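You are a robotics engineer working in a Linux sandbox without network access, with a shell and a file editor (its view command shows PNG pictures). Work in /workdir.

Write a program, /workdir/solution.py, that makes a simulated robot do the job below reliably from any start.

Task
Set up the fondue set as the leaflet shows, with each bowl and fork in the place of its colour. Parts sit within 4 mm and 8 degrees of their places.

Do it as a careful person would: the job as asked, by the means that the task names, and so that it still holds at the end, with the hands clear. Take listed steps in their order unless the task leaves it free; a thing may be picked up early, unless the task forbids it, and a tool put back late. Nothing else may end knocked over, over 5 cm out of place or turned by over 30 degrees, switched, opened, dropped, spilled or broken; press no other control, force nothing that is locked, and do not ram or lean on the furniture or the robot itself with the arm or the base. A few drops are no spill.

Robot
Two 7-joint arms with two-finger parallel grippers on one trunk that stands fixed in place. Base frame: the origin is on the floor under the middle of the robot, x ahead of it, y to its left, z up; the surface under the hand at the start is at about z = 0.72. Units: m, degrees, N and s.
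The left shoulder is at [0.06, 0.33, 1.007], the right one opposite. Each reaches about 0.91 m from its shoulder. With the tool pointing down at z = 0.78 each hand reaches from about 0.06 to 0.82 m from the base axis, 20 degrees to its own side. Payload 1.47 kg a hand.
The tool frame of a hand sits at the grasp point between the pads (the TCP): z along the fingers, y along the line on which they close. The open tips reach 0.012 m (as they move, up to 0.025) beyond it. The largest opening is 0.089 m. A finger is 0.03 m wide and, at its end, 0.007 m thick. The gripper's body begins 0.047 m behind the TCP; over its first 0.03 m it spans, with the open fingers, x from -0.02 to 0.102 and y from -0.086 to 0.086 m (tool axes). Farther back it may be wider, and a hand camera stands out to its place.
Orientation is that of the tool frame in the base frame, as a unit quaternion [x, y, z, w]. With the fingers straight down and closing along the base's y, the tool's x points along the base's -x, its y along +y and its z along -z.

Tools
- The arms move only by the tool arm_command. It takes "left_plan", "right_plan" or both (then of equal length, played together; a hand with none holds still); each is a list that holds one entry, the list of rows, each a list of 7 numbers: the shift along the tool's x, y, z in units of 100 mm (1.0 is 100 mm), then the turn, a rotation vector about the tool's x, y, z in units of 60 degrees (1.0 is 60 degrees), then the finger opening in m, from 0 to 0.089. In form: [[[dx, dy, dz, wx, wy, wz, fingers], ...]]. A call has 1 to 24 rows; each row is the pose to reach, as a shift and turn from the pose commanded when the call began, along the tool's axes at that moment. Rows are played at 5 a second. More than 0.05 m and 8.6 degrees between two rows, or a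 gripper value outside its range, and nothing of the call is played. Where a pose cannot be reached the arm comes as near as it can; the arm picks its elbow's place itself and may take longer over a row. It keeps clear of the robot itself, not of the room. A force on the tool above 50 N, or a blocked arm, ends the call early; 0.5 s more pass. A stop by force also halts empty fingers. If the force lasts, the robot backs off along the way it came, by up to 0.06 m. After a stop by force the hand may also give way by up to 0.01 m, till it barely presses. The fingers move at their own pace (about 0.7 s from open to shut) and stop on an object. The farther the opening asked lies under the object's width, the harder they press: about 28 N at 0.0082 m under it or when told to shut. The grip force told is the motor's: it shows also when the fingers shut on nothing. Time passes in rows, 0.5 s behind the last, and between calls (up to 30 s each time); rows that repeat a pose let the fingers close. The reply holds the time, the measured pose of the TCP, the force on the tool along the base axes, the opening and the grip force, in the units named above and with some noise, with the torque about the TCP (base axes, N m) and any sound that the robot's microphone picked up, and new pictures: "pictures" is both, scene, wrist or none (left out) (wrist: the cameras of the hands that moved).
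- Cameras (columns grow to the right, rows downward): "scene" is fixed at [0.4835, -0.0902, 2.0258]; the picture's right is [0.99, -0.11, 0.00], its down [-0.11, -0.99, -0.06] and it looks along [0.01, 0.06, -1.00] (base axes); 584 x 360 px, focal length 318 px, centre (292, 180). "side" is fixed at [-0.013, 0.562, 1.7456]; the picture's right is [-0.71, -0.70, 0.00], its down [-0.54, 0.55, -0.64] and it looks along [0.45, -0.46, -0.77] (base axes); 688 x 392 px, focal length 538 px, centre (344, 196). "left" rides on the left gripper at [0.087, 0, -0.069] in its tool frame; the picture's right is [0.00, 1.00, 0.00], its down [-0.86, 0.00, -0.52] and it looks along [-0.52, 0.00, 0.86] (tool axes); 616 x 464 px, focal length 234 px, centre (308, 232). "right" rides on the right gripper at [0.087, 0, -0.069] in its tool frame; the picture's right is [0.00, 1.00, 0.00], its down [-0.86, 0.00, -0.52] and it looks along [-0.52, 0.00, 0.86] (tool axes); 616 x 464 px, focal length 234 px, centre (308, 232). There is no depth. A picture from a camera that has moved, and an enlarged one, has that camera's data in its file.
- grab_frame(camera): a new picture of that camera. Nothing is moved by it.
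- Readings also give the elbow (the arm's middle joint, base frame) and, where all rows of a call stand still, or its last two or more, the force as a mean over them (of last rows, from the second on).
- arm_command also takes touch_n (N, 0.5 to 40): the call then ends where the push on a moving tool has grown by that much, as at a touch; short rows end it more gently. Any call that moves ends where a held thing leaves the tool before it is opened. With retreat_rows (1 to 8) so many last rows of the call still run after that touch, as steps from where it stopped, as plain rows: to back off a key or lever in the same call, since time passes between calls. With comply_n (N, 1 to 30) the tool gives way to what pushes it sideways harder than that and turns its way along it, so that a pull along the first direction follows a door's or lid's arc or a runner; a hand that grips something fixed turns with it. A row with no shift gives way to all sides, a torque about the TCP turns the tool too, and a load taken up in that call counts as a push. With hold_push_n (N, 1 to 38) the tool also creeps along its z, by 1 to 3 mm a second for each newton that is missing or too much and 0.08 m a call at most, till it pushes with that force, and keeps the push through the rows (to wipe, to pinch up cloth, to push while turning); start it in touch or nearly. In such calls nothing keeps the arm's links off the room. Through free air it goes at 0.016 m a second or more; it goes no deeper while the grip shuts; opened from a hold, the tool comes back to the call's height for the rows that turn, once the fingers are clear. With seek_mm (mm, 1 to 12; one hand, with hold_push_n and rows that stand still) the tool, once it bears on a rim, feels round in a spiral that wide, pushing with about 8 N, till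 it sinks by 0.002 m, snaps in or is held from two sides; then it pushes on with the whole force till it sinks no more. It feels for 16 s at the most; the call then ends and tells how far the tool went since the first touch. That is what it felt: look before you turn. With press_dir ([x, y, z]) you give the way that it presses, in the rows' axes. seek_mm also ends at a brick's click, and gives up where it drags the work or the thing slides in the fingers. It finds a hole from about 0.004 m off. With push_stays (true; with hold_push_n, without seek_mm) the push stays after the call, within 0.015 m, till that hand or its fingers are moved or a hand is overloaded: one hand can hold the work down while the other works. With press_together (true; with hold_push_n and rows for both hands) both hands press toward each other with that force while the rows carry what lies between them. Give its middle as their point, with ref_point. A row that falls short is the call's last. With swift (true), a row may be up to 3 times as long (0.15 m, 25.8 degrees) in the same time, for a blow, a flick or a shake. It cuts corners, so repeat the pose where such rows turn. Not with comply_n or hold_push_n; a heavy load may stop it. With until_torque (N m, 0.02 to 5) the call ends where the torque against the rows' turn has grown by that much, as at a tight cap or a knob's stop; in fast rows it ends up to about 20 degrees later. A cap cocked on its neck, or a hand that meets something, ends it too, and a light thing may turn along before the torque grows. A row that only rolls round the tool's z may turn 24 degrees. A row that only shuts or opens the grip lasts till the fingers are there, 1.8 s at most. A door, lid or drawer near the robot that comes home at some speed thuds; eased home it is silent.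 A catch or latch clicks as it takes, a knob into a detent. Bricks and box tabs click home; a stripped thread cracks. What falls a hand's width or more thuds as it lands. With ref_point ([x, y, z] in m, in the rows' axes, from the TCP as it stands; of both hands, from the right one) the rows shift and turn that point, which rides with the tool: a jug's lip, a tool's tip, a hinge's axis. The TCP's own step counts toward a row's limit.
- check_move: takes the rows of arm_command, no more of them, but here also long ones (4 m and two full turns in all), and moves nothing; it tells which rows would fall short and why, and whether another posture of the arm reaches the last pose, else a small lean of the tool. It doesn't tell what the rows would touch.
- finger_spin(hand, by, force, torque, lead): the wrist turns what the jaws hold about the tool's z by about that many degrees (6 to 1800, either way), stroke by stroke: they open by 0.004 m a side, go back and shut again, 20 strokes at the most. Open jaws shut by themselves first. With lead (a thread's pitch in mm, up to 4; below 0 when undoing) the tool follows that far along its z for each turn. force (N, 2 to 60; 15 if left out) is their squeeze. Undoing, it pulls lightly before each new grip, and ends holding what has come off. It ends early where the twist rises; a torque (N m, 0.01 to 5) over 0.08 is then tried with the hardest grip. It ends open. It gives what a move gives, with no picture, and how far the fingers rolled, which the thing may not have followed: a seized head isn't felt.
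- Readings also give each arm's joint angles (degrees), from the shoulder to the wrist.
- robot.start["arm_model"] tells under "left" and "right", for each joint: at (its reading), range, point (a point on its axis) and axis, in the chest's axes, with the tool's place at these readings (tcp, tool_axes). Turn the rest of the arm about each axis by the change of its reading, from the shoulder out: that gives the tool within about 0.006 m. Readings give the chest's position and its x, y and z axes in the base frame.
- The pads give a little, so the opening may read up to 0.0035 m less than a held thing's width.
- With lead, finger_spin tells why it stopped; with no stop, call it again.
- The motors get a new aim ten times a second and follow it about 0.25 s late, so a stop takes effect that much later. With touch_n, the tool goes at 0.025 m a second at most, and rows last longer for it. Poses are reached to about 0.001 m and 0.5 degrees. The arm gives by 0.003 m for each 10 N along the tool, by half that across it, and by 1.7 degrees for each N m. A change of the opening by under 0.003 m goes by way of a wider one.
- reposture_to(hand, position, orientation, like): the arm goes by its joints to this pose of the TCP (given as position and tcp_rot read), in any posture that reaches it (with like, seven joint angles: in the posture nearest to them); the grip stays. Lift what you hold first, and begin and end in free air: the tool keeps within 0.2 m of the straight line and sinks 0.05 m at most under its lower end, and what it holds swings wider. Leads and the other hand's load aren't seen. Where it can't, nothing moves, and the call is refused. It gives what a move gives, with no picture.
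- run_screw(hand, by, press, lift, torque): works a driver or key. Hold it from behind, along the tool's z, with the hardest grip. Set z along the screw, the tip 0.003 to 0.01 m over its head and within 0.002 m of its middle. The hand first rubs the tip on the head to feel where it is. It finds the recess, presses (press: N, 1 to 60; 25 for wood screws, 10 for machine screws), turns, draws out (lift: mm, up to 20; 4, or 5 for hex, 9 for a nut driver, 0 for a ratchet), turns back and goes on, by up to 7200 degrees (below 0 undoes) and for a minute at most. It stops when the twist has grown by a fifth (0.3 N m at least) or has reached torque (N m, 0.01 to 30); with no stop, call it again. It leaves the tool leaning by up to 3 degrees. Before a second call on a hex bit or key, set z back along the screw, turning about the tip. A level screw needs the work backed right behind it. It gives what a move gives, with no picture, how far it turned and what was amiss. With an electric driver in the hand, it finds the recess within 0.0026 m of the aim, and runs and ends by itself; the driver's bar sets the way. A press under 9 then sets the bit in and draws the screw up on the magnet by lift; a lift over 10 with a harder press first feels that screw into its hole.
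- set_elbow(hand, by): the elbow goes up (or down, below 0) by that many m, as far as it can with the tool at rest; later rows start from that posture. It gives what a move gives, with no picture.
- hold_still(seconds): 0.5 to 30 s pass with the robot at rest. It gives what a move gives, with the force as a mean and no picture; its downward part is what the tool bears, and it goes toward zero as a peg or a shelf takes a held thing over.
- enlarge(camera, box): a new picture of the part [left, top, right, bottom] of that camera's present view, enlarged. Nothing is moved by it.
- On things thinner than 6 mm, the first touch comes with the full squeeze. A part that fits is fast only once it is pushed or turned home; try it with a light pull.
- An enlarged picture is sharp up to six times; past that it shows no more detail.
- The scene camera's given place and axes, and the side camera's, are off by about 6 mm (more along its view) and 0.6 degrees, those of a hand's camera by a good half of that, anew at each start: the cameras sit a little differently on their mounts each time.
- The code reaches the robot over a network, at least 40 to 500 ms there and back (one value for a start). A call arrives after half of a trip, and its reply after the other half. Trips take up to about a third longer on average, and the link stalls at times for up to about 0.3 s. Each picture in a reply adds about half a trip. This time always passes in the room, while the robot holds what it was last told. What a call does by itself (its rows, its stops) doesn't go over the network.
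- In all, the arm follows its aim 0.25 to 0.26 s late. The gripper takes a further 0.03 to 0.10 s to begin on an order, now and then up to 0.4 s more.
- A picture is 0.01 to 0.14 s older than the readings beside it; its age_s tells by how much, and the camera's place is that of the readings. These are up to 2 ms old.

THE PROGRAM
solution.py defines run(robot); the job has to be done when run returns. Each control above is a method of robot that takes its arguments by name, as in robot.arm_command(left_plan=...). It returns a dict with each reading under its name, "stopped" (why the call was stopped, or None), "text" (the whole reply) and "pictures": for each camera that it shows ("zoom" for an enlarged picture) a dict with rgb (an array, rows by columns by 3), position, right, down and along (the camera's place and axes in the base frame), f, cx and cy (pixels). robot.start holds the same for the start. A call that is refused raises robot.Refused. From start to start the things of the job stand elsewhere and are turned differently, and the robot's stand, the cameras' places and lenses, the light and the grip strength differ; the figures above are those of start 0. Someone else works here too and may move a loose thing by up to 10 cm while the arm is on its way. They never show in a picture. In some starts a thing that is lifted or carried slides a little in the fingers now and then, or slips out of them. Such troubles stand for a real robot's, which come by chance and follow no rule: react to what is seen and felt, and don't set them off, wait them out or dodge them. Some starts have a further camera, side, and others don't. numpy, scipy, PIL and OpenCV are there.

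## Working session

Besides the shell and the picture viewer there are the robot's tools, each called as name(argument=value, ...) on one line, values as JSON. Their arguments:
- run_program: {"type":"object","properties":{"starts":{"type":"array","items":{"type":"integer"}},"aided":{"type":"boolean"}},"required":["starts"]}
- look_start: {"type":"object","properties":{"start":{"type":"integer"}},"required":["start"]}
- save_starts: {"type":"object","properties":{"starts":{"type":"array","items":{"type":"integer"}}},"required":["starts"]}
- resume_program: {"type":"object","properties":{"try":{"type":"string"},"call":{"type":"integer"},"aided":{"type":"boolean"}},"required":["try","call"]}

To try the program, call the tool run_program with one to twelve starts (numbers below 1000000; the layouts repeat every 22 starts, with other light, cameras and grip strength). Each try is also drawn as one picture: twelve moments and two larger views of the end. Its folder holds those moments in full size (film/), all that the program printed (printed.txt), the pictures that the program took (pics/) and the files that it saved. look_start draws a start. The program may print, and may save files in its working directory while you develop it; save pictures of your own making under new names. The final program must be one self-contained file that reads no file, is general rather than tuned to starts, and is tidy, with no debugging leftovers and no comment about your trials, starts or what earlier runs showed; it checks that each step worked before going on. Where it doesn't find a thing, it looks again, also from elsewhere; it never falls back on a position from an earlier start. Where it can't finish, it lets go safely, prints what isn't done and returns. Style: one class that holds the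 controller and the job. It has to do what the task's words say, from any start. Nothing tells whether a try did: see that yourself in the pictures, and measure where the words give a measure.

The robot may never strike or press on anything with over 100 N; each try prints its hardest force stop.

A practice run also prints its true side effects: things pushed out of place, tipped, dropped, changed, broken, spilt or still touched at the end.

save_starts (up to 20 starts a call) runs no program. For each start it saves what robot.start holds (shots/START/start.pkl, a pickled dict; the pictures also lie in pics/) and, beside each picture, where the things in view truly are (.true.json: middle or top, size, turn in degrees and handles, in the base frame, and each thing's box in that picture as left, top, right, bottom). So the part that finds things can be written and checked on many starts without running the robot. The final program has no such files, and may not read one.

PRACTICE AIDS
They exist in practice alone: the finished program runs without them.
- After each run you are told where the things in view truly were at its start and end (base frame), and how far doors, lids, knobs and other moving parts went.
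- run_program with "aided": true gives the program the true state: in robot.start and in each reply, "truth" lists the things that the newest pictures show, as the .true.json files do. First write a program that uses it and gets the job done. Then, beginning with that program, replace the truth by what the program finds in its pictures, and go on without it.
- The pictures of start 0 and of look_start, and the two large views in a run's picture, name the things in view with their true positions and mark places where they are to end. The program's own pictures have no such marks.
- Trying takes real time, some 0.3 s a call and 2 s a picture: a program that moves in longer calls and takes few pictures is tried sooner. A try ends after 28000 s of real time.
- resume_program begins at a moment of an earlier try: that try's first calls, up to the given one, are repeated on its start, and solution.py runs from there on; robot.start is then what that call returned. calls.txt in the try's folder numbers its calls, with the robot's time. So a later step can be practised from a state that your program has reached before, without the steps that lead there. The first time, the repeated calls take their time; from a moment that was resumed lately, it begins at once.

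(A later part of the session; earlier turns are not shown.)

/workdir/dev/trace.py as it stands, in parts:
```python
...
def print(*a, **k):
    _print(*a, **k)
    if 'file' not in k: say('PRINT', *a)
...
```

run_program(starts=[292,295,297,300,302,303,306,309,311,312,331,333])

```text
start 292: the program ran to its end; ended at 875 s after 371 calls; force stops 0; side effects: none; picture: runs/032_start292/film.png
truly, at the start (base frame, m): fondue board middle [0.508, -0.032, 0.779], turned -172.0 degrees; stand leg middle [0.419, 0.179, 0.768], turned -95.0 degrees; stand leg middle [0.474, 0.174, 0.768], turned -95.0 degrees; stand leg middle [0.529, 0.169, 0.768], turned -95.0 degrees; candle cup middle [0.588, -0.543, 0.732], turned 8.0 degrees; tea light middle [0.768, -0.318, 0.728], turned -162.0 degrees; pot ring middle [0.597, -0.278, 0.744], turned -90.0 degrees; fondue pot middle [0.394, -0.302, 0.758], turned -27.0 degrees; fondue lid middle [0.597, -0.406, 0.757], turned -90.0 degrees; red dip bowl middle [0.409, 0.318, 0.749], turned -81.0 degrees; red fondue fork middle [0.648, 0.208, 0.824], turned -95.0 degrees; yellow dip bowl middle [0.558, 0.237, 0.749], turned 129.0 degrees; yellow fondue fork middle [0.657, 0.307, 0.824], turned -95.0 degrees; green dip bowl middle [0.592, 0.329, 0.749], turned -172.0 degrees; green fondue fork middle [0.643, 0.158, 0.824], turned -95.0 degrees; blue dip bowl middle [0.336, 0.176, 0.741], turned 136.0 degrees
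truly, at the end (base frame, m): fondue board middle [0.508, -0.032, 0.779], turned -172.0 degrees; stand leg middle [0.462, 0.005, 0.77], turned -92.0 degrees; stand leg middle [0.543, 0.017, 0.77], turned -92.0 degrees; stand leg middle [0.512, -0.059, 0.77], turned -93.0 degrees; candle cup middle [0.506, -0.012, 0.744], turned 8.0 degrees; tea light middle [0.506, -0.012, 0.756], turned -165.0 degrees; pot ring middle [0.506, -0.013, 0.804], turned -52.0 degrees; fondue pot middle [0.501, 0.018, 0.831], turned -172.0 degrees; fondue lid middle [0.506, -0.012, 0.875], turned -92.0 degrees; red dip bowl middle [0.611, 0.045, 0.753], turned -84.0 degrees; red fondue fork middle [0.592, -0.106, 0.83], turned -172.0 degrees; yellow dip bowl middle [0.622, -0.038, 0.753], turned 135.0 degrees; yellow fondue fork middle [0.544, -0.113, 0.83], turned -173.0 degrees; green dip bowl middle [0.4, -0.069, 0.753], turned 135.0 degrees; green fondue fork middle [0.496, -0.119, 0.83], turned -172.0 degrees; blue dip bowl middle [0.389, 0.013, 0.753], turned 135.0 degrees
The fondue set is set up.

start 295: the program ran to its end; ended at 1310 s after 504 calls; force stops 0; side effects: none; picture: runs/032_start295/film.png
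truly, at the start (base frame, m): fondue board middle [0.479, -0.025, 0.779], turned 11.0 degrees; stand leg middle [0.415, 0.195, 0.768], turned -90.0 degrees; stand leg middle [0.47, 0.195, 0.768], turned -90.0 degrees; stand leg middle [0.525, 0.195, 0.768], turned -90.0 degrees; candle cup middle [0.535, -0.403, 0.74], turned 129.0 degrees; tea light middle [0.47, -0.542, 0.728], turned -76.0 degrees; pot ring middle [0.613, -0.293, 0.744], turned -90.0 degrees; fondue pot middle [0.339, -0.278, 0.75], turned 1.0 degrees; fondue lid middle [0.666, -0.463, 0.754], turned -138.0 degrees; red dip bowl middle [0.348, 0.175, 0.741], turned 37.0 degrees; red fondue fork middle [0.64, 0.245, 0.824], turned -90.0 degrees; yellow dip bowl middle [0.472, 0.251, 0.749], turned 167.0 degrees; yellow fondue fork middle [0.64, 0.345, 0.824], turned -90.0 degrees; green dip bowl middle [0.582, 0.281, 0.749], turned -119.0 degrees; green fondue fork middle [0.64, 0.195, 0.824], turned -90.0 degrees; blue dip bowl middle [0.84, 0.308, 0.741], turned -129.0 degrees
truly, at the end (base frame, m): fondue board middle [0.479, -0.025, 0.779], turned 11.0 degrees; stand leg middle [0.448, -0.076, 0.77], turned -89.0 degrees; stand leg middle [0.528, -0.06, 0.77], turned -88.0 degrees; stand leg middle [0.474, 0.001, 0.77], turned -83.0 degrees; candle cup middle [0.483, -0.045, 0.744], turned 126.0 degrees; tea light middle [0.484, -0.045, 0.756], turned -70.0 degrees; pot ring middle [0.483, -0.045, 0.804], turned -108.0 degrees; fondue pot middle [0.488, -0.076, 0.831], turned 11.0 degrees; fondue lid middle [0.481, -0.044, 0.875], turned -137.0 degrees; red dip bowl middle [0.383, -0.108, 0.753], turned 37.0 degrees; red fondue fork middle [0.392, 0.044, 0.83], turned -166.0 degrees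; yellow dip bowl middle [0.365, -0.026, 0.753], turned 167.0 degrees; yellow fondue fork middle [0.439, 0.054, 0.83], turned -169.0 degrees; green dip bowl middle [0.585, 0.018, 0.753], turned -66.0 degrees; green fondue fork middle [0.486, 0.062, 0.83], turned -169.0 degrees; blue dip bowl middle [0.601, -0.064, 0.753], turned -117.0 degrees
Setback: the blue fork slipped out of the fingers.
Setback: the board is not where it was.
Setback: the blue fork is not where it was.
Setback: the blue fork does not go where it should.
Setback: the board is not where it was.
The fondue set is set up.

start 297: the program ran to its end; ended at 1063 s after 394 calls; force stops 0; side effects: none; picture: runs/032_start297/film.png
truly, at the start (base frame, m): fondue board middle [0.553, -0.03, 0.779], turned -91.0 degrees; stand leg middle [0.415, 0.195, 0.768], turned -90.0 degrees; stand leg middle [0.47, 0.195, 0.768], turned -90.0 degrees; stand leg middle [0.525, 0.195, 0.768], turned -90.0 degrees; candle cup middle [0.333, -0.293, 0.732], turned 131.0 degrees; tea light middle [0.327, -0.392, 0.728], turned 29.0 degrees; pot ring middle [0.597, -0.278, 0.744], turned -90.0 degrees; fondue pot middle [0.455, -0.31, 0.758], turned 0.0 degrees; fondue lid middle [0.597, -0.497, 0.746], turned 150.0 degrees; red dip bowl middle [0.853, 0.358, 0.741], turned -76.0 degrees; red fondue fork middle [0.64, 0.245, 0.824], turned -90.0 degrees; yellow dip bowl middle [0.761, 0.349, 0.741], turned 166.0 degrees; yellow fondue fork middle [0.64, 0.345, 0.824], turned -90.0 degrees; green dip bowl middle [0.328, 0.196, 0.741], turned -16.0 degrees; green fondue fork middle [0.64, 0.195, 0.824], turned -90.0 degrees; blue dip bowl middle [0.456, 0.407, 0.741], turned -79.0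 degrees
truly, at the end (base frame, m): fondue board middle [0.553, -0.03, 0.779], turned -91.0 degrees; stand leg middle [0.509, -0.07, 0.77], turned -91.0 degrees; stand leg middle [0.58, -0.03, 0.77], turned -91.0 degrees; stand leg middle [0.511, 0.012, 0.77], turned -91.0 degrees; candle cup middle [0.533, -0.03, 0.744], turned 120.0 degrees; tea light middle [0.533, -0.03, 0.756], turned 10.0 degrees; pot ring middle [0.534, -0.029, 0.804], turned -91.0 degrees; fondue pot middle [0.503, -0.028, 0.831], turned -91.0 degrees; fondue lid middle [0.534, -0.029, 0.875], turned 148.0 degrees; red dip bowl middle [0.493, 0.084, 0.753], turned -147.0 degrees; red fondue fork middle [0.639, 0.041, 0.83], turned -90.0 degrees; yellow dip bowl middle [0.577, 0.082, 0.753], turned 170.0 degrees; yellow fondue fork middle [0.639, -0.006, 0.83], turned -91.0 degrees; green dip bowl middle [0.575, -0.142, 0.753], turned -18.0 degrees; green fondue fork middle [0.638, -0.055, 0.83], turned -92.0 degrees; blue dip bowl middle [0.49, -0.14, 0.753], turned -83.0 degrees
Setback: the blue bowl slipped out of the fingers.
The fondue set is set up.

start 300: the program ran to its end; ended at 949 s after 363 calls; force stops 0; side effects: none; picture: runs/032_start300/film.png
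truly, at the start (base frame, m): fondue board middle [0.513, -0.004, 0.779], turned -174.0 degrees; stand leg middle [0.419, 0.201, 0.768], turned -90.0 degrees; stand leg middle [0.474, 0.202, 0.768], turned -90.0 degrees; stand leg middle [0.529, 0.202, 0.768], turned -90.0 degrees; candle cup middle [0.318, -0.487, 0.732], turned 85.0 degrees; tea light middle [0.424, -0.539, 0.728], turned 145.0 degrees; pot ring middle [0.603, -0.254, 0.744], turned -87.0 degrees; fondue pot middle [0.445, -0.285, 0.758], turned 162.0 degrees; fondue lid middle [0.63, -0.411, 0.757], turned 55.0 degrees; red dip bowl middle [0.774, 0.294, 0.741], turned -43.0 degrees; red fondue fork middle [0.644, 0.252, 0.824], turned -90.0 degrees; yellow dip bowl middle [0.559, 0.288, 0.749], turned 156.0 degrees; yellow fondue fork middle [0.644, 0.352, 0.824], turned -90.0 degrees; green dip bowl middle [0.335, 0.172, 0.741], turned -176.0 degrees; green fondue fork middle [0.644, 0.202, 0.824], turned -90.0 degrees; blue dip bowl middle [0.443, 0.298, 0.749], turned 23.0 degrees
truly, at the end (base frame, m): fondue board middle [0.513, -0.004, 0.779], turned -174.0 degrees; stand leg middle [0.468, 0.036, 0.77], turned -94.0 degrees; stand leg middle [0.549, 0.043, 0.77], turned -94.0 degrees; stand leg middle [0.516, -0.03, 0.77], turned -65.0 degrees; candle cup middle [0.512, 0.016, 0.744], turned 91.0 degrees; tea light middle [0.512, 0.015, 0.756], turned 140.0 degrees; pot ring middle [0.512, 0.016, 0.804], turned -54.0 degrees; fondue pot middle [0.509, 0.047, 0.831], turned -175.0 degrees; fondue lid middle [0.512, 0.016, 0.875], turned 50.0 degrees; red dip bowl middle [0.618, 0.07, 0.753], turned -36.0 degrees; red fondue fork middle [0.594, -0.081, 0.83], turned -173.0 degrees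; yellow dip bowl middle [0.627, -0.013, 0.753], turned 142.0 degrees; yellow fondue fork middle [0.545, -0.085, 0.83], turned -174.0 degrees; green dip bowl middle [0.405, -0.038, 0.753], turned -179.0 degrees; green fondue fork middle [0.498, -0.091, 0.83], turned -174.0 degrees; blue dip bowl middle [0.395, 0.047, 0.753], turned -31.0 degrees
The fondue set is set up.

start 302: the program ran to its end; ended at 1132 s after 418 calls; force stops 0; side effects: none; picture: runs/032_start302/film.png
truly, at the start (base frame, m): fondue board middle [0.676, -0.132, 0.779], turned 95.0 degrees; stand leg middle [0.515, 0.095, 0.768], turned -90.0 degrees; stand leg middle [0.57, 0.095, 0.768], turned -90.0 degrees; stand leg middle [0.625, 0.095, 0.768], turned -90.0 degrees; candle cup middle [0.496, -0.144, 0.732], turned 43.0 degrees; tea light middle [0.413, -0.381, 0.728], turned 105.0 degrees; pot ring middle [0.692, -0.384, 0.744], turned -85.0 degrees; fondue pot middle [0.55, -0.483, 0.758], turned 176.0 degrees; fondue lid middle [0.753, -0.578, 0.75], turned 32.0 degrees; red dip bowl middle [0.492, 0.309, 0.741], turned -132.0 degrees; red fondue fork middle [0.74, 0.145, 0.824], turned -90.0 degrees; yellow dip bowl middle [0.851, 0.264, 0.741], turned -99.0 degrees; yellow fondue fork middle [0.74, 0.245, 0.824], turned -90.0 degrees; green dip bowl middle [0.648, 0.251, 0.749], turned -94.0 degrees; green fondue fork middle [0.74, 0.095, 0.824], turned -90.0 degrees; blue dip bowl middle [0.408, 0.149, 0.741], turned 123.0 degrees
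truly, at the end (base frame, m): fondue board middle [0.676, -0.132, 0.779], turned 95.0 degrees; stand leg middle [0.716, -0.088, 0.77], turned -85.0 degrees; stand leg middle [0.723, -0.169, 0.77], turned -85.0 degrees; stand leg middle [0.649, -0.135, 0.77], turned -96.0 degrees; candle cup middle [0.697, -0.131, 0.744], turned 50.0 degrees; tea light middle [0.697, -0.13, 0.756], turned 178.0 degrees; pot ring middle [0.697, -0.131, 0.804], turned -25.0 degrees; fondue pot middle [0.728, -0.128, 0.831], turned 95.0 degrees; fondue lid middle [0.696, -0.132, 0.875], turned 37.0 degrees; red dip bowl middle [0.747, -0.239, 0.753], turned -123.0 degrees; red fondue fork middle [0.598, -0.211, 0.83], turned -81.0 degrees; yellow dip bowl middle [0.664, -0.246, 0.753], turned -133.0 degrees; yellow fondue fork middle [0.594, -0.163, 0.83], turned -88.0 degrees; green dip bowl middle [0.644, -0.022, 0.753], turned -121.0 degrees; green fondue fork middle [0.589, -0.116, 0.83], turned -85.0 degrees; blue dip bowl middle [0.728, -0.015, 0.753], turned 73.0 degrees
Setback: the grip on the tea light missed.
Setback: the tea light is not where it was.
The fondue set is set up.

start 303: the program ran to its end; ended at 919 s after 370 calls; force stops 0; side effects: none; picture: runs/032_start303/film.png
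truly, at the start (base frame, m): fondue board middle [0.623, -0.014, 0.779], turned -94.0 degrees; stand leg middle [0.515, 0.195, 0.768], turned -90.0 degrees; stand leg middle [0.57, 0.195, 0.768], turned -90.0 degrees; stand leg middle [0.625, 0.195, 0.768], turned -90.0 degrees; candle cup middle [0.451, -0.055, 0.732], turned 60.0 degrees; tea light middle [0.87, -0.335, 0.728], turned 2.0 degrees; pot ring middle [0.667, -0.297, 0.744], turned -82.0 degrees; fondue pot middle [0.511, -0.453, 0.758], turned -54.0 degrees; fondue lid middle [0.76, -0.48, 0.749], turned 84.0 degrees; red dip bowl middle [0.595, 0.418, 0.741], turned 75.0 degrees; red fondue fork middle [0.74, 0.245, 0.824], turned -90.0 degrees; yellow dip bowl middle [0.426, 0.13, 0.741], turned -87.0 degrees; yellow fondue fork middle [0.74, 0.345, 0.824], turned -90.0 degrees; green dip bowl middle [0.618, 0.286, 0.749], turned -143.0 degrees; green fondue fork middle [0.74, 0.195, 0.824], turned -90.0 degrees; blue dip bowl middle [0.842, 0.38, 0.741], turned 66.0 degrees
truly, at the end (base frame, m): fondue board middle [0.623, -0.014, 0.779], turned -94.0 degrees; stand leg middle [0.649, -0.016, 0.77], turned -94.0 degrees; stand leg middle [0.576, -0.052, 0.77], turned -93.0 degrees; stand leg middle [0.582, 0.029, 0.77], turned -94.0 degrees; candle cup middle [0.603, -0.013, 0.744], turned 56.0 degrees; tea light middle [0.602, -0.013, 0.756], turned -13.0 degrees; pot ring middle [0.603, -0.013, 0.804], turned -94.0 degrees; fondue pot middle [0.572, -0.012, 0.831], turned -94.0 degrees; fondue lid middle [0.605, -0.013, 0.875], turned 79.0 degrees; red dip bowl middle [0.569, 0.102, 0.753], turned 75.0 degrees; red fondue fork middle [0.712, 0.052, 0.83], turned -98.0 degrees; yellow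 dip bowl middle [0.652, 0.096, 0.753], turned -133.0 degrees; yellow fondue fork middle [0.708, 0.003, 0.83], turned -94.0 degrees; green dip bowl middle [0.637, -0.128, 0.753], turned -108.0 degrees; green fondue fork middle [0.705, -0.044, 0.83], turned -98.0 degrees; blue dip bowl middle [0.552, -0.122, 0.753], turned 91.0 degrees
The fondue set is set up.

start 306: the program ran to its end; ended at 959 s after 380 calls; force stops 0; side effects: none; picture: runs/032_start306/film.png
truly, at the start (base frame, m): fondue board middle [0.553, -0.02, 0.779], turned -96.0 degrees; stand leg middle [0.415, 0.195, 0.768], turned -90.0 degrees; stand leg middle [0.47, 0.195, 0.768], turned -90.0 degrees; stand leg middle [0.525, 0.195, 0.768], turned -90.0 degrees; candle cup middle [0.45, -0.534, 0.732], turned -117.0 degrees; tea light middle [0.376, -0.475, 0.728], turned 177.0 degrees; pot ring middle [0.592, -0.267, 0.744], turned -91.0 degrees; fondue pot middle [0.449, -0.297, 0.758], turned -1.0 degrees; fondue lid middle [0.62, -0.461, 0.751], turned -35.0 degrees; red dip bowl middle [0.836, 0.266, 0.741], turned 117.0 degrees; red fondue fork middle [0.64, 0.245, 0.824], turned -90.0 degrees; yellow dip bowl middle [0.334, 0.155, 0.741], turned -140.0 degrees; yellow fondue fork middle [0.64, 0.345, 0.824], turned -90.0 degrees; green dip bowl middle [0.554, 0.256, 0.749], turned -111.0 degrees; green fondue fork middle [0.64, 0.195, 0.824], turned -90.0 degrees; blue dip bowl middle [0.344, 0.049, 0.741], turned 123.0 degrees
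truly, at the end (base frame, m): fondue board middle [0.553, -0.02, 0.779], turned -96.0 degrees; stand leg middle [0.514, 0.026, 0.77], turned -85.0 degrees; stand leg middle [0.505, -0.056, 0.77], turned -86.0 degrees; stand leg middle [0.579, -0.023, 0.77], turned -95.0 degrees; candle cup middle [0.533, -0.018, 0.744], turned -111.0 degrees; tea light middle [0.533, -0.018, 0.756], turned -151.0 degrees; pot ring middle [0.533, -0.018, 0.804], turned -96.0 degrees; fondue pot middle [0.502, -0.014, 0.831], turned -97.0 degrees; fondue lid middle [0.534, -0.018, 0.875], turned -31.0 degrees; red dip bowl middle [0.504, 0.099, 0.753], turned 61.0 degrees; red fondue fork middle [0.645, 0.042, 0.83], turned -97.0 degrees; yellow dip bowl middle [0.586, 0.089, 0.753], turned 144.0 degrees; yellow fondue fork middle [0.639, -0.005, 0.83], turned -96.0 degrees; green dip bowl middle [0.563, -0.134, 0.753], turned -115.0 degrees; green fondue fork middle [0.635, -0.053, 0.83], turned -97.0 degrees; blue dip bowl middle [0.48, -0.124, 0.753], turned 127.0 degrees
Setback: the cup is not where it was.
The fondue set is set up.

start 309: the program ran to its end; ended at 1468 s after 533 calls; force stops 0; side effects: none; picture: runs/032_start309/film.png
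truly, at the start (base frame, m): fondue board middle [0.574, -0.119, 0.779], turned 178.0 degrees; stand leg middle [0.515, 0.095, 0.768], turned -90.0 degrees; stand leg middle [0.57, 0.095, 0.768], turned -90.0 degrees; stand leg middle [0.625, 0.095, 0.768], turned -90.0 degrees; candle cup middle [0.433, -0.426, 0.732], turned 109.0 degrees; tea light middle [0.576, -0.582, 0.733], turned 180.0 degrees; pot ring middle [0.701, -0.371, 0.744], turned -87.0 degrees; fondue pot middle [0.561, -0.411, 0.758], turned 3.0 degrees; fondue lid middle [0.709, -0.499, 0.757], turned -87.0 degrees; red dip bowl middle [0.43, 0.226, 0.741], turned 118.0 degrees; red fondue fork middle [0.74, 0.145, 0.824], turned -90.0 degrees; yellow dip bowl middle [0.839, 0.191, 0.741], turned -4.0 degrees; yellow fondue fork middle [0.74, 0.245, 0.824], turned -90.0 degrees; green dip bowl middle [0.678, 0.264, 0.749], turned 176.0 degrees; green fondue fork middle [0.74, 0.095, 0.824], turned -90.0 degrees; blue dip bowl middle [0.423, 0.132, 0.741], turned -44.0 degrees
truly, at the end (base frame, m): fondue board middle [0.573, -0.12, 0.779], turned 178.0 degrees; stand leg middle [0.534, -0.076, 0.77], turned -92.0 degrees; stand leg middle [0.615, -0.078, 0.77], turned -93.0 degrees; stand leg middle [0.573, -0.147, 0.77], turned -61.0 degrees; candle cup middle [0.573, -0.1, 0.744], turned 115.0 degrees; tea light middle [0.572, -0.099, 0.756], turned -178.0 degrees; pot ring middle [0.574, -0.1, 0.804], turned -62.0 degrees; fondue pot middle [0.576, -0.068, 0.831], turned 179.0 degrees; fondue lid middle [0.574, -0.1, 0.875], turned -88.0 degrees; red dip bowl middle [0.686, -0.061, 0.753], turned 121.0 degrees; red fondue fork middle [0.643, -0.207, 0.83], turned 177.0 degrees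; yellow dip bowl middle [0.684, -0.145, 0.753], turned -35.0 degrees; yellow fondue fork middle [0.594, -0.205, 0.83], turned -178.0 degrees; green dip bowl middle [0.46, -0.14, 0.753], turned -113.0 degrees; green fondue fork middle [0.547, -0.204, 0.83], turned 176.0 degrees; blue dip bowl middle [0.462, -0.055, 0.753], turned -47.0 degrees
Setback: the cup slipped out of the fingers.
Setback: the ring slipped out of the fingers.
Setback: the red bowl slipped out of the fingers.
Setback: the grip on the yellow fork missed.
Setback: the red fork slipped out of the fingers.
The fondue set is set up.

start 311: the program ran to its end; ended at 982 s after 374 calls; force stops 0; side effects: none; picture: runs/032_start311/film.png
truly, at the start (base frame, m): fondue board middle [0.645, -0.08, 0.779], turned -90.0 degrees; stand leg middle [0.553, 0.148, 0.768], turned -82.0 degrees; stand leg middle [0.607, 0.156, 0.768], turned -82.0 degrees; stand leg middle [0.661, 0.164, 0.768], turned -82.0 degrees; candle cup middle [0.43, -0.539, 0.732], turned 22.0 degrees; tea light middle [0.789, -0.227, 0.728], turned -98.0 degrees; pot ring middle [0.699, -0.341, 0.744], turned -93.0 degrees; fondue pot middle [0.429, -0.125, 0.75], turned -145.0 degrees; fondue lid middle [0.461, -0.33, 0.746], turned 148.0 degrees; red dip bowl middle [0.446, 0.289, 0.741], turned 29.0 degrees; red fondue fork middle [0.768, 0.229, 0.824], turned -82.0 degrees; yellow dip bowl middle [0.439, 0.092, 0.741], turned 86.0 degrees; yellow fondue fork middle [0.755, 0.328, 0.824], turned -82.0 degrees; green dip bowl middle [0.618, 0.332, 0.749], turned 91.0 degrees; green fondue fork middle [0.775, 0.18, 0.824], turned -82.0 degrees; blue dip bowl middle [0.645, 0.259, 0.749],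 turned 85.0 degrees
truly, at the end (base frame, m): fondue board middle [0.645, -0.08, 0.779], turned -90.0 degrees; stand leg middle [0.601, -0.121, 0.77], turned -80.0 degrees; stand leg middle [0.672, -0.08, 0.77], turned -110.0 degrees; stand leg middle [0.601, -0.039, 0.77], turned -80.0 degrees; candle cup middle [0.626, -0.08, 0.744], turned 22.0 degrees; tea light middle [0.626, -0.08, 0.756], turned -57.0 degrees; pot ring middle [0.625, -0.08, 0.804], turned -91.0 degrees; fondue pot middle [0.594, -0.081, 0.831], turned -90.0 degrees; fondue lid middle [0.625, -0.081, 0.875], turned 148.0 degrees; red dip bowl middle [0.583, 0.032, 0.753], turned 24.0 degrees; red fondue fork middle [0.73, -0.007, 0.83], turned -91.0 degrees; yellow dip bowl middle [0.667, 0.032, 0.753], turned 44.0 degrees; yellow fondue fork middle [0.73, -0.056, 0.83], turned -89.0 degrees; green dip bowl middle [0.667, -0.192, 0.753], turned 110.0 degrees; green fondue fork middle [0.73, -0.104, 0.83], turned -90.0 degrees; blue dip bowl middle [0.582, -0.191, 0.753], turned 90.0 degrees
The fondue set is set up.

start 312: the program ran to its end; ended at 1294 s after 493 calls; force stops 0; side effects: none; picture: runs/032_start312/film.png
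truly, at the start (base frame, m): fondue board middle [0.667, -0.126, 0.779], turned -95.0 degrees; stand leg middle [0.515, 0.095, 0.768], turned -90.0 degrees; stand leg middle [0.57, 0.095, 0.768], turned -90.0 degrees; stand leg middle [0.625, 0.095, 0.768], turned -90.0 degrees; candle cup middle [0.453, -0.204, 0.732], turned -58.0 degrees; tea light middle [0.578, -0.658, 0.728], turned 14.0 degrees; pot ring middle [0.71, -0.383, 0.744], turned -86.0 degrees; fondue pot middle [0.57, -0.425, 0.758], turned 4.0 degrees; fondue lid middle [0.768, -0.554, 0.754], turned 73.0 degrees; red dip bowl middle [0.718, 0.312, 0.741], turned 147.0 degrees; red fondue fork middle [0.74, 0.145, 0.824], turned -90.0 degrees; yellow dip bowl middle [0.449, -0.049, 0.741], turned 39.0 degrees; yellow fondue fork middle [0.74, 0.245, 0.824], turned -90.0 degrees; green dip bowl middle [0.855, 0.244, 0.741], turned -37.0 degrees; green fondue fork middle [0.74, 0.095, 0.824], turned -90.0 degrees; blue dip bowl middle [0.438, 0.223, 0.741], turned 60.0 degrees
truly, at the end (base frame, m): fondue board middle [0.667, -0.127, 0.779], turned -95.0 degrees; stand leg middle [0.62, -0.163, 0.77], turned -74.0 degrees; stand leg middle [0.628, -0.082, 0.77], turned -86.0 degrees; stand leg middle [0.694, -0.129, 0.77], turned -96.0 degrees; candle cup middle [0.648, -0.125, 0.744], turned -55.0 degrees; tea light middle [0.648, -0.126, 0.756], turned 18.0 degrees; pot ring middle [0.648, -0.124, 0.804], turned -96.0 degrees; fondue pot middle [0.618, -0.121, 0.831], turned -95.0 degrees; fondue lid middle [0.648, -0.123, 0.875], turned 68.0 degrees; red dip bowl middle [0.617, -0.009, 0.753], turned 148.0 degrees; red fondue fork middle [0.759, -0.062, 0.83], turned -94.0 degrees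; yellow dip bowl middle [0.701, -0.017, 0.753], turned 113.0 degrees; yellow fondue fork middle [0.754, -0.11, 0.83], turned -96.0 degrees; green dip bowl middle [0.678, -0.239, 0.753], turned -31.0 degrees; green fondue fork middle [0.75, -0.159, 0.83], turned -96.0 degrees; blue dip bowl middle [0.596, -0.232, 0.753], turned 67.0 degrees
The fondue set is set up.

start 331: the program ran to its end; ended at 1313 s after 430 calls; force stops 0; side effects: none; picture: runs/032_start331/film.png
truly, at the start (base frame, m): fondue board middle [0.574, -0.119, 0.779], turned 178.0 degrees; stand leg middle [0.515, 0.095, 0.768], turned -90.0 degrees; stand leg middle [0.57, 0.095, 0.768], turned -90.0 degrees; stand leg middle [0.625, 0.095, 0.768], turned -90.0 degrees; candle cup middle [0.433, -0.426, 0.732], turned 109.0 degrees; tea light middle [0.576, -0.582, 0.733], turned 180.0 degrees; pot ring middle [0.701, -0.371, 0.744], turned -87.0 degrees; fondue pot middle [0.561, -0.411, 0.758], turned 3.0 degrees; fondue lid middle [0.709, -0.499, 0.757], turned -87.0 degrees; red dip bowl middle [0.43, 0.226, 0.741], turned 118.0 degrees; red fondue fork middle [0.74, 0.145, 0.824], turned -90.0 degrees; yellow dip bowl middle [0.839, 0.191, 0.741], turned -4.0 degrees; yellow fondue fork middle [0.74, 0.245, 0.824], turned -90.0 degrees; green dip bowl middle [0.678, 0.264, 0.749], turned 176.0 degrees; green fondue fork middle [0.74, 0.095, 0.824], turned -90.0 degrees; blue dip bowl middle [0.423, 0.132, 0.741], turned -44.0 degrees
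truly, at the end (base frame, m): fondue board middle [0.573, -0.121, 0.779], turned 178.0 degrees; stand leg middle [0.534, -0.076, 0.77], turned -92.0 degrees; stand leg middle [0.615, -0.079, 0.77], turned -94.0 degrees; stand leg middle [0.572, -0.148, 0.77], turned -61.0 degrees; candle cup middle [0.573, -0.101, 0.744], turned 105.0 degrees; tea light middle [0.573, -0.101, 0.756], turned -173.0 degrees; pot ring middle [0.574, -0.101, 0.804], turned -62.0 degrees; fondue pot middle [0.576, -0.07, 0.831], turned 178.0 degrees; fondue lid middle [0.575, -0.101, 0.875], turned -88.0 degrees; red dip bowl middle [0.687, -0.063, 0.753], turned 115.0 degrees; red fondue fork middle [0.643, -0.208, 0.83], turned 179.0 degrees; yellow dip bowl middle [0.684, -0.146, 0.753], turned -25.0 degrees; yellow fondue fork middle [0.595, -0.206, 0.83], turned 179.0 degrees; green dip bowl middle [0.461, -0.14, 0.753], turned 127.0 degrees; green fondue fork middle [0.547, -0.205, 0.83], turned 178.0 degrees; blue dip bowl middle [0.463, -0.056, 0.753], turned -46.0 degrees
Setback: no hand can bring the yellow bowl to its place.
Setback: the left hand cannot get clear.
The fondue set is set up.

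start 333: the program ran to its end; ended at 1045 s after 394 calls; force stops 0; side effects: none; picture: runs/032_start333/film.png
truly, at the start (base frame, m): fondue board middle [0.645, -0.08, 0.779], turned -90.0 degrees; stand leg middle [0.553, 0.148, 0.768], turned -82.0 degrees; stand leg middle [0.607, 0.156, 0.768], turned -82.0 degrees; stand leg middle [0.661, 0.164, 0.768], turned -82.0 degrees; candle cup middle [0.43, -0.539, 0.732], turned 22.0 degrees; tea light middle [0.789, -0.227, 0.728], turned -98.0 degrees; pot ring middle [0.699, -0.341, 0.744], turned -93.0 degrees; fondue pot middle [0.429, -0.125, 0.75], turned -145.0 degrees; fondue lid middle [0.461, -0.33, 0.746], turned 148.0 degrees; red dip bowl middle [0.446, 0.289, 0.741], turned 29.0 degrees; red fondue fork middle [0.768, 0.229, 0.824], turned -82.0 degrees; yellow dip bowl middle [0.439, 0.092, 0.741], turned 86.0 degrees; yellow fondue fork middle [0.755, 0.328, 0.824], turned -82.0 degrees; green dip bowl middle [0.618, 0.332, 0.749], turned 91.0 degrees; green fondue fork middle [0.775, 0.18, 0.824], turned -82.0 degrees; blue dip bowl middle [0.645, 0.259, 0.749], turned 85.0 degrees
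truly, at the end (base frame, m): fondue board middle [0.645, -0.08, 0.779], turned -90.0 degrees; stand leg middle [0.672, -0.08, 0.77], turned -77.0 degrees; stand leg middle [0.601, -0.12, 0.77], turned -76.0 degrees; stand leg middle [0.601, -0.039, 0.77], turned -79.0 degrees; candle cup middle [0.624, -0.079, 0.744], turned 21.0 degrees; tea light middle [0.624, -0.08, 0.756], turned -57.0 degrees; pot ring middle [0.624, -0.08, 0.804], turned -90.0 degrees; fondue pot middle [0.593, -0.08, 0.831], turned -89.0 degrees; fondue lid middle [0.624, -0.078, 0.875], turned 148.0 degrees; red dip bowl middle [0.583, 0.032, 0.753], turned 30.0 degrees; red fondue fork middle [0.73, -0.007, 0.83], turned -91.0 degrees; yellow dip bowl middle [0.667, 0.032, 0.753], turned 52.0 degrees; yellow fondue fork middle [0.73, -0.056, 0.83], turned -90.0 degrees; green dip bowl middle [0.667, -0.191, 0.753], turned 110.0 degrees; green fondue fork middle [0.73, -0.104, 0.83], turned -90.0 degrees; blue dip bowl middle [0.582, -0.192, 0.753], turned 85.0 degrees
Setback: the yellow bowl slipped out of the fingers.
The fondue set is set up.
```

```bash
cd /workdir && cmp solution.py /tmp/solution_v12.py && echo same && python dev/ends.py 032; ls /tmp/chk.py; sed -n 1,60p /tmp/chk.py; cat dev/ends.py
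```

```text
same
/tmp/chk.py
import numpy as np
# start: board x y yaw | legs | cup | tea | ring(+yaw) | pot(+yaw) | lid | red bowl, red fork(+yaw), yellow bowl, yellow fork, green bowl, green fork, blue bowl   (mm)
D='''270 508 -34 -172 462 3 542 15 512 -60 505 -13 504 -13 505 -14 -52 499 18 -172 505 -13 610 43 591 -108 -174 622 -41 544 -115 -173 401 -71 496 -121 -172 389 12
271 623 -27 -179 623 -54 663 17 581 15 623 -6 623 -7 623 -7 -59 623 24 -178 623 -8 733 38 697 -111 -179 736 -46 649 -111 -179 512 -51 600 -112 -178 509 33
272 591 -108 4 635 -149 554 -155 590 -81 593 -128 593 -127 593 -128 -116 596 -159 4 595 -128 483 -178 513 -29 -176 479 -95 561 -25 -176 702 -78 609 -21 -176 707 -162
273 479 -25 11 528 -60 448 -76 474 2 483 -45 483 -45 484 -45 -108 489 -75 11 485 -43 382 -107 392 44 -169 366 -26 439 54 -165 585 18 486 63 -169 601 -63
274 604 -23 -98 566 23 630 -27 554 -57 584 -21 585 -21 584 -21 -98 554 -16 -98 584 -21 558 96 698 35 -98 642 85 691 -12 -96 609 -137 684 -60 -99 526 -125
275 552 -29 -91 508 -69 509 12 580 -30 533 -30 533 -30 533 -29 -91 501 -27 -91 532 -29 493 84 639 41 -90 576 81 638 -6 -91 572 -141 637 -54 -92 487 -140
276 492 -32 -87 451 -75 519 -30 446 6 471 -33 471 -34 472 -33 -86 441 -36 -87 473 -34 424 76 572 46 -86 507 81 576 -2 -86 520 -143 579 -50 -87 437 -148
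277 638 -120 -94 591 -157 597 -76 665 -121 618 -118 619 -117 618 -118 -94 586 -118 -93 617 -118 583 -4 728 -53 -93 668 -9 724 -101 -93 651 -233 721 -150 -94 568 -227
278 513 -4 -174 468 35 516 -31 550 43 511 17 511 17 512 16 -54 509 46 -174 513 15 619 69 593 -81 -175 627 -14 546 -86 -174 405 -38 498 -91 -175 396 47
279 524 -68 2 486 -113 567 -110 523 -41 525 -88 524 -87 526 -88 -117 528 -120 3 526 -88 415 -136 449 14 2 412 -51 497 16 3 635 -42 544 18 3 639 -126
280 676 -132 95 716 -88 723 -169 649 -135 697 -131 697 -130 696 -130 -25 727 -126 95 696 -130 748 -239 597 -211 -85 663 -246 594 -163 -85 645 -22 590 -115 -85 730 -16
281 622 -15 -94 581 29 575 -52 649 -17 602 -13 602 -14 602 -13 -94 571 -12 -94 604 -14 569 101 712 50 -94 652 95 708 2 -95 635 -128 705 -45 -95 551 -122'''
import sys
if len(sys.argv)>1: D=open(sys.argv[1]).read().strip()
w=lambda a,p:abs((a+p/2)%p-p/2)
for l in D.split('\n'):
    v=iter(map(float,l.split())); n=lambda k:np.array([next(v) for _ in range(k)])
    s=int(next(v)); c=n(2); y=next(v); R=np.array([[np.cos(np.radians(y)),-np.sin(np.radians(y))],[np.sin(np.radians(y)),np.cos(np.radians(y))]])
    loc=lambda:(n(2)-c)@R+[0,20]; e=[];a=[]
    H=47*np.array([[np.cos(t),np.sin(t)] for t in np.radians([90,210,330])])
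    for _ in range(3): e.append(np.linalg.norm(H-loc(),axis=1).min())
    for want,per in [((0,0),0),((0,0),0),((0,0),120),((0,-31.5),360),((0,0),0),((-112,-42),0),((-72,105),180),((-112,42),0),((-24,105),180),((112,42),0),((24,105),180),((112,-42),0)]:
        e.append(np.linalg.norm(loc()-want))
        if per: a.append(w(next(v)-y,per))
    print(s,f'worst {max(e):.1f} mm {max(a):.0f} deg')
# usage: ends.py run -- the last look at the board in each try
import cv2,glob,os,sys,numpy as np
out=[]
for d in sorted(glob.glob(f'/workdir/runs/{sys.argv[1]}_start*')):
    fs=sorted(glob.glob(d+'/pics/*_zoom.png'),key=lambda f:int(os.path.basename(f).split('_')[0]))
    im=cv2.imread(fs[-2])[20:420,60:560]; im=np.uint8(255*(im/255.)**0.8); im=cv2.resize(im,(400,320),interpolation=cv2.INTER_AREA)
    cv2.putText(im,d.split('start')[-1],(5,24),0,0.8,(0,255,255),2); out.append(im)
while len(out)%4: out.append(0*out[0])
cv2.imwrite('/tmp/m.png',np.vstack([np.hstack(out[i:i+4]) for i in range(0,len(out),4)]))
```

View /tmp/m.png

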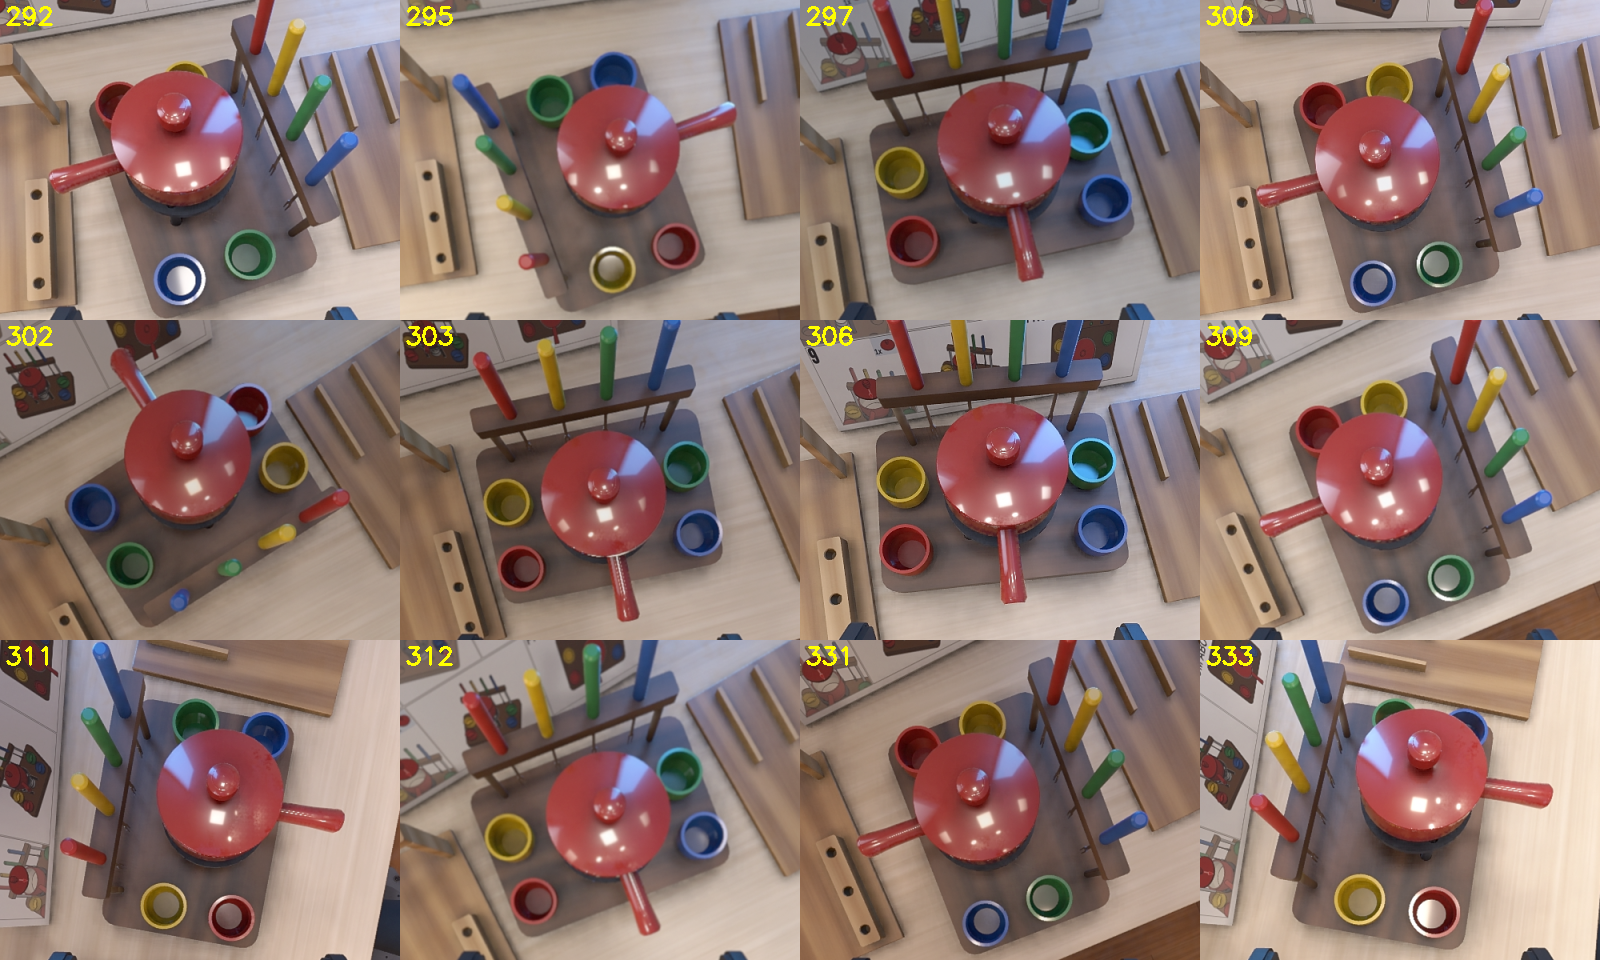

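```bash
cd /workdir && ls runs | tail -14; ls runs/032_start295; ls runs/032_start295/film; tail -n 30 runs/032_start295/printed.txt
```

```text
032_start292
032_start295
032_start297
032_start300
032_start302
032_start303
032_start306
032_start309
032_start311
032_start312
032_start331
032_start333
999_start262
999_start287
calls.txt
film
film.png
pics
printed.txt
solution.py
00_0s.png
01_27s.png
02_99s.png
03_189s.png
04_239s.png
05_312s.png
06_432s.png
07_540s.png
08_674s.png
09_849s.png
10_1179s.png
11_1310s.png
Setback: the blue fork slipped out of the fingers.
Setback: the board is not where it was.
Setback: the blue fork is not where it was.
Setback: the blue fork does not go where it should.
Setback: the board is not where it was.
The fondue set is set up.
```

```bash
cd /workdir && python - <<'E'
import cv2,glob,os,numpy as np
d='runs/032_start295'
fs=sorted(glob.glob(d+'/pics/*.png'),key=lambda f:int(os.path.basename(f).split('_')[0]))
print([os.path.basename(f) for f in fs[-8:]])
im=cv2.imread(d+'/film.png'); print(im.shape)
E
cmp runs/032_start295/solution.py solution.py && echo "same file as was run"
```

```text
['526_zoom.png', '529_zoom.png', '531_zoom.png', '538_zoom.png', '543_zoom.png', '545_zoom.png', '547_zoom.png', '549_zoom.png']
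(1000, 1280, 3)
same file as was run
```

View /workdir/runs/032_start295/film.png

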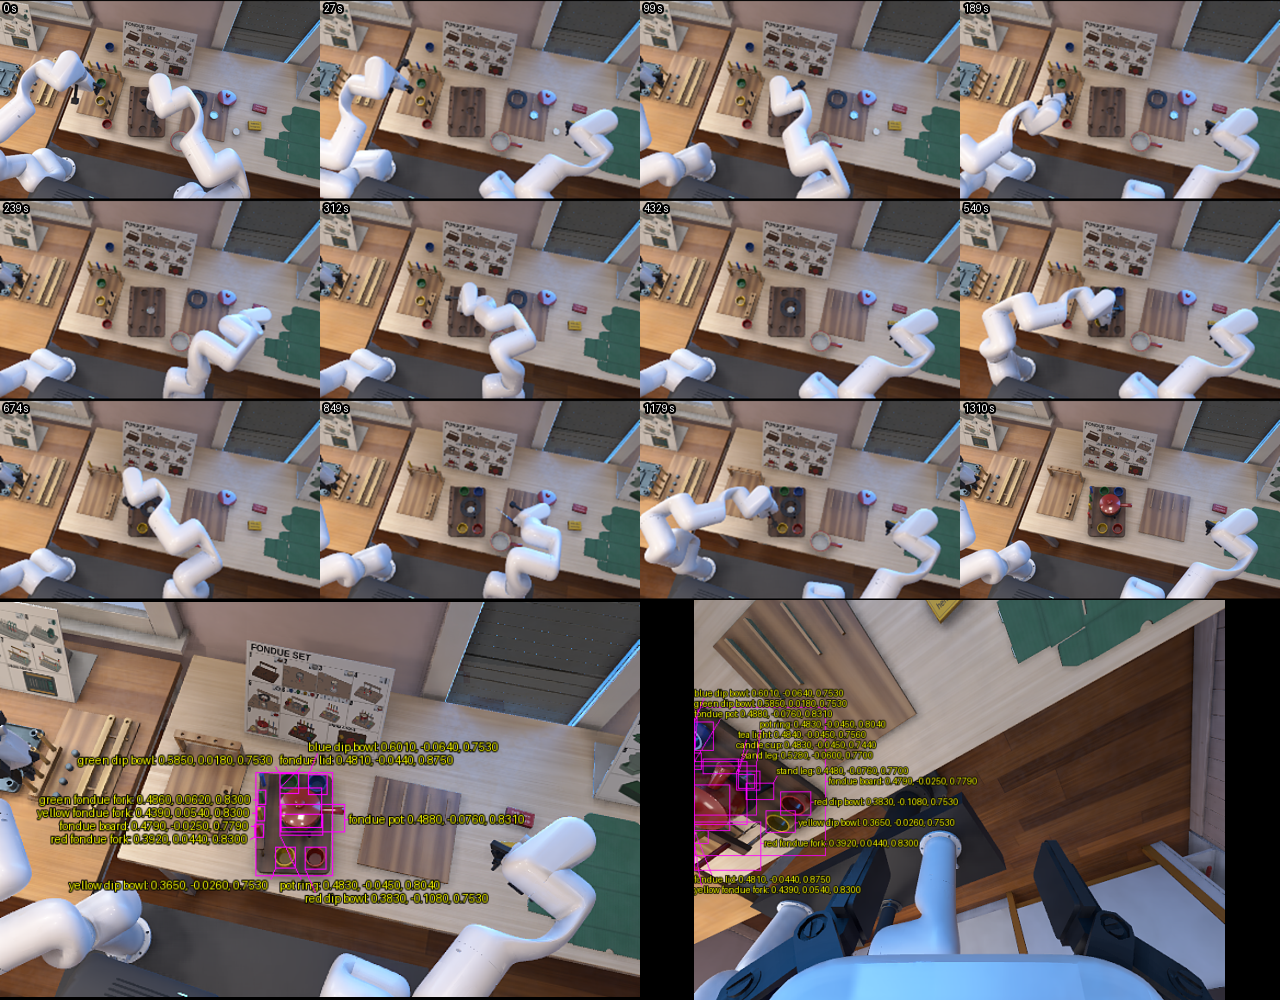

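```bash
cd /workdir && python - <<'E'
import cv2,glob,os,numpy as np
d='runs/032_start295/pics/'
ims=[cv2.imread(d+f'{n}_zoom.png') for n in (543,545,547,549)]
print([i.shape for i in ims])
ims=[cv2.resize(np.uint8(255*(i/255.)**0.75),(800,600)) for i in ims]
cv2.imwrite('/tmp/m2.png',np.vstack([np.hstack(ims[:2]),np.hstack(ims[2:])]))
E
ls runs/032_start295/pics | grep -E '^54[3-9]'; cat runs/032_start295/pics/549_zoom.json 2>/dev/null
```

```text
[(464, 616, 3), (464, 616, 3), (464, 616, 3), (464, 616, 3)]
543_zoom.json
543_zoom.png
545_zoom.json
545_zoom.png
547_zoom.json
547_zoom.png
549_zoom.json
549_zoom.png
{"position": [0.4636, -0.1158, 1.1195], "right": [0.9871, -0.1602, 0.0004], "down": [-0.1602, -0.9869, 0.0196], "along": [-0.0027, -0.0194, -0.9998], "f": 357.5, "cx": 308.0, "cy": 341.5, "age_s": 0.037}
```

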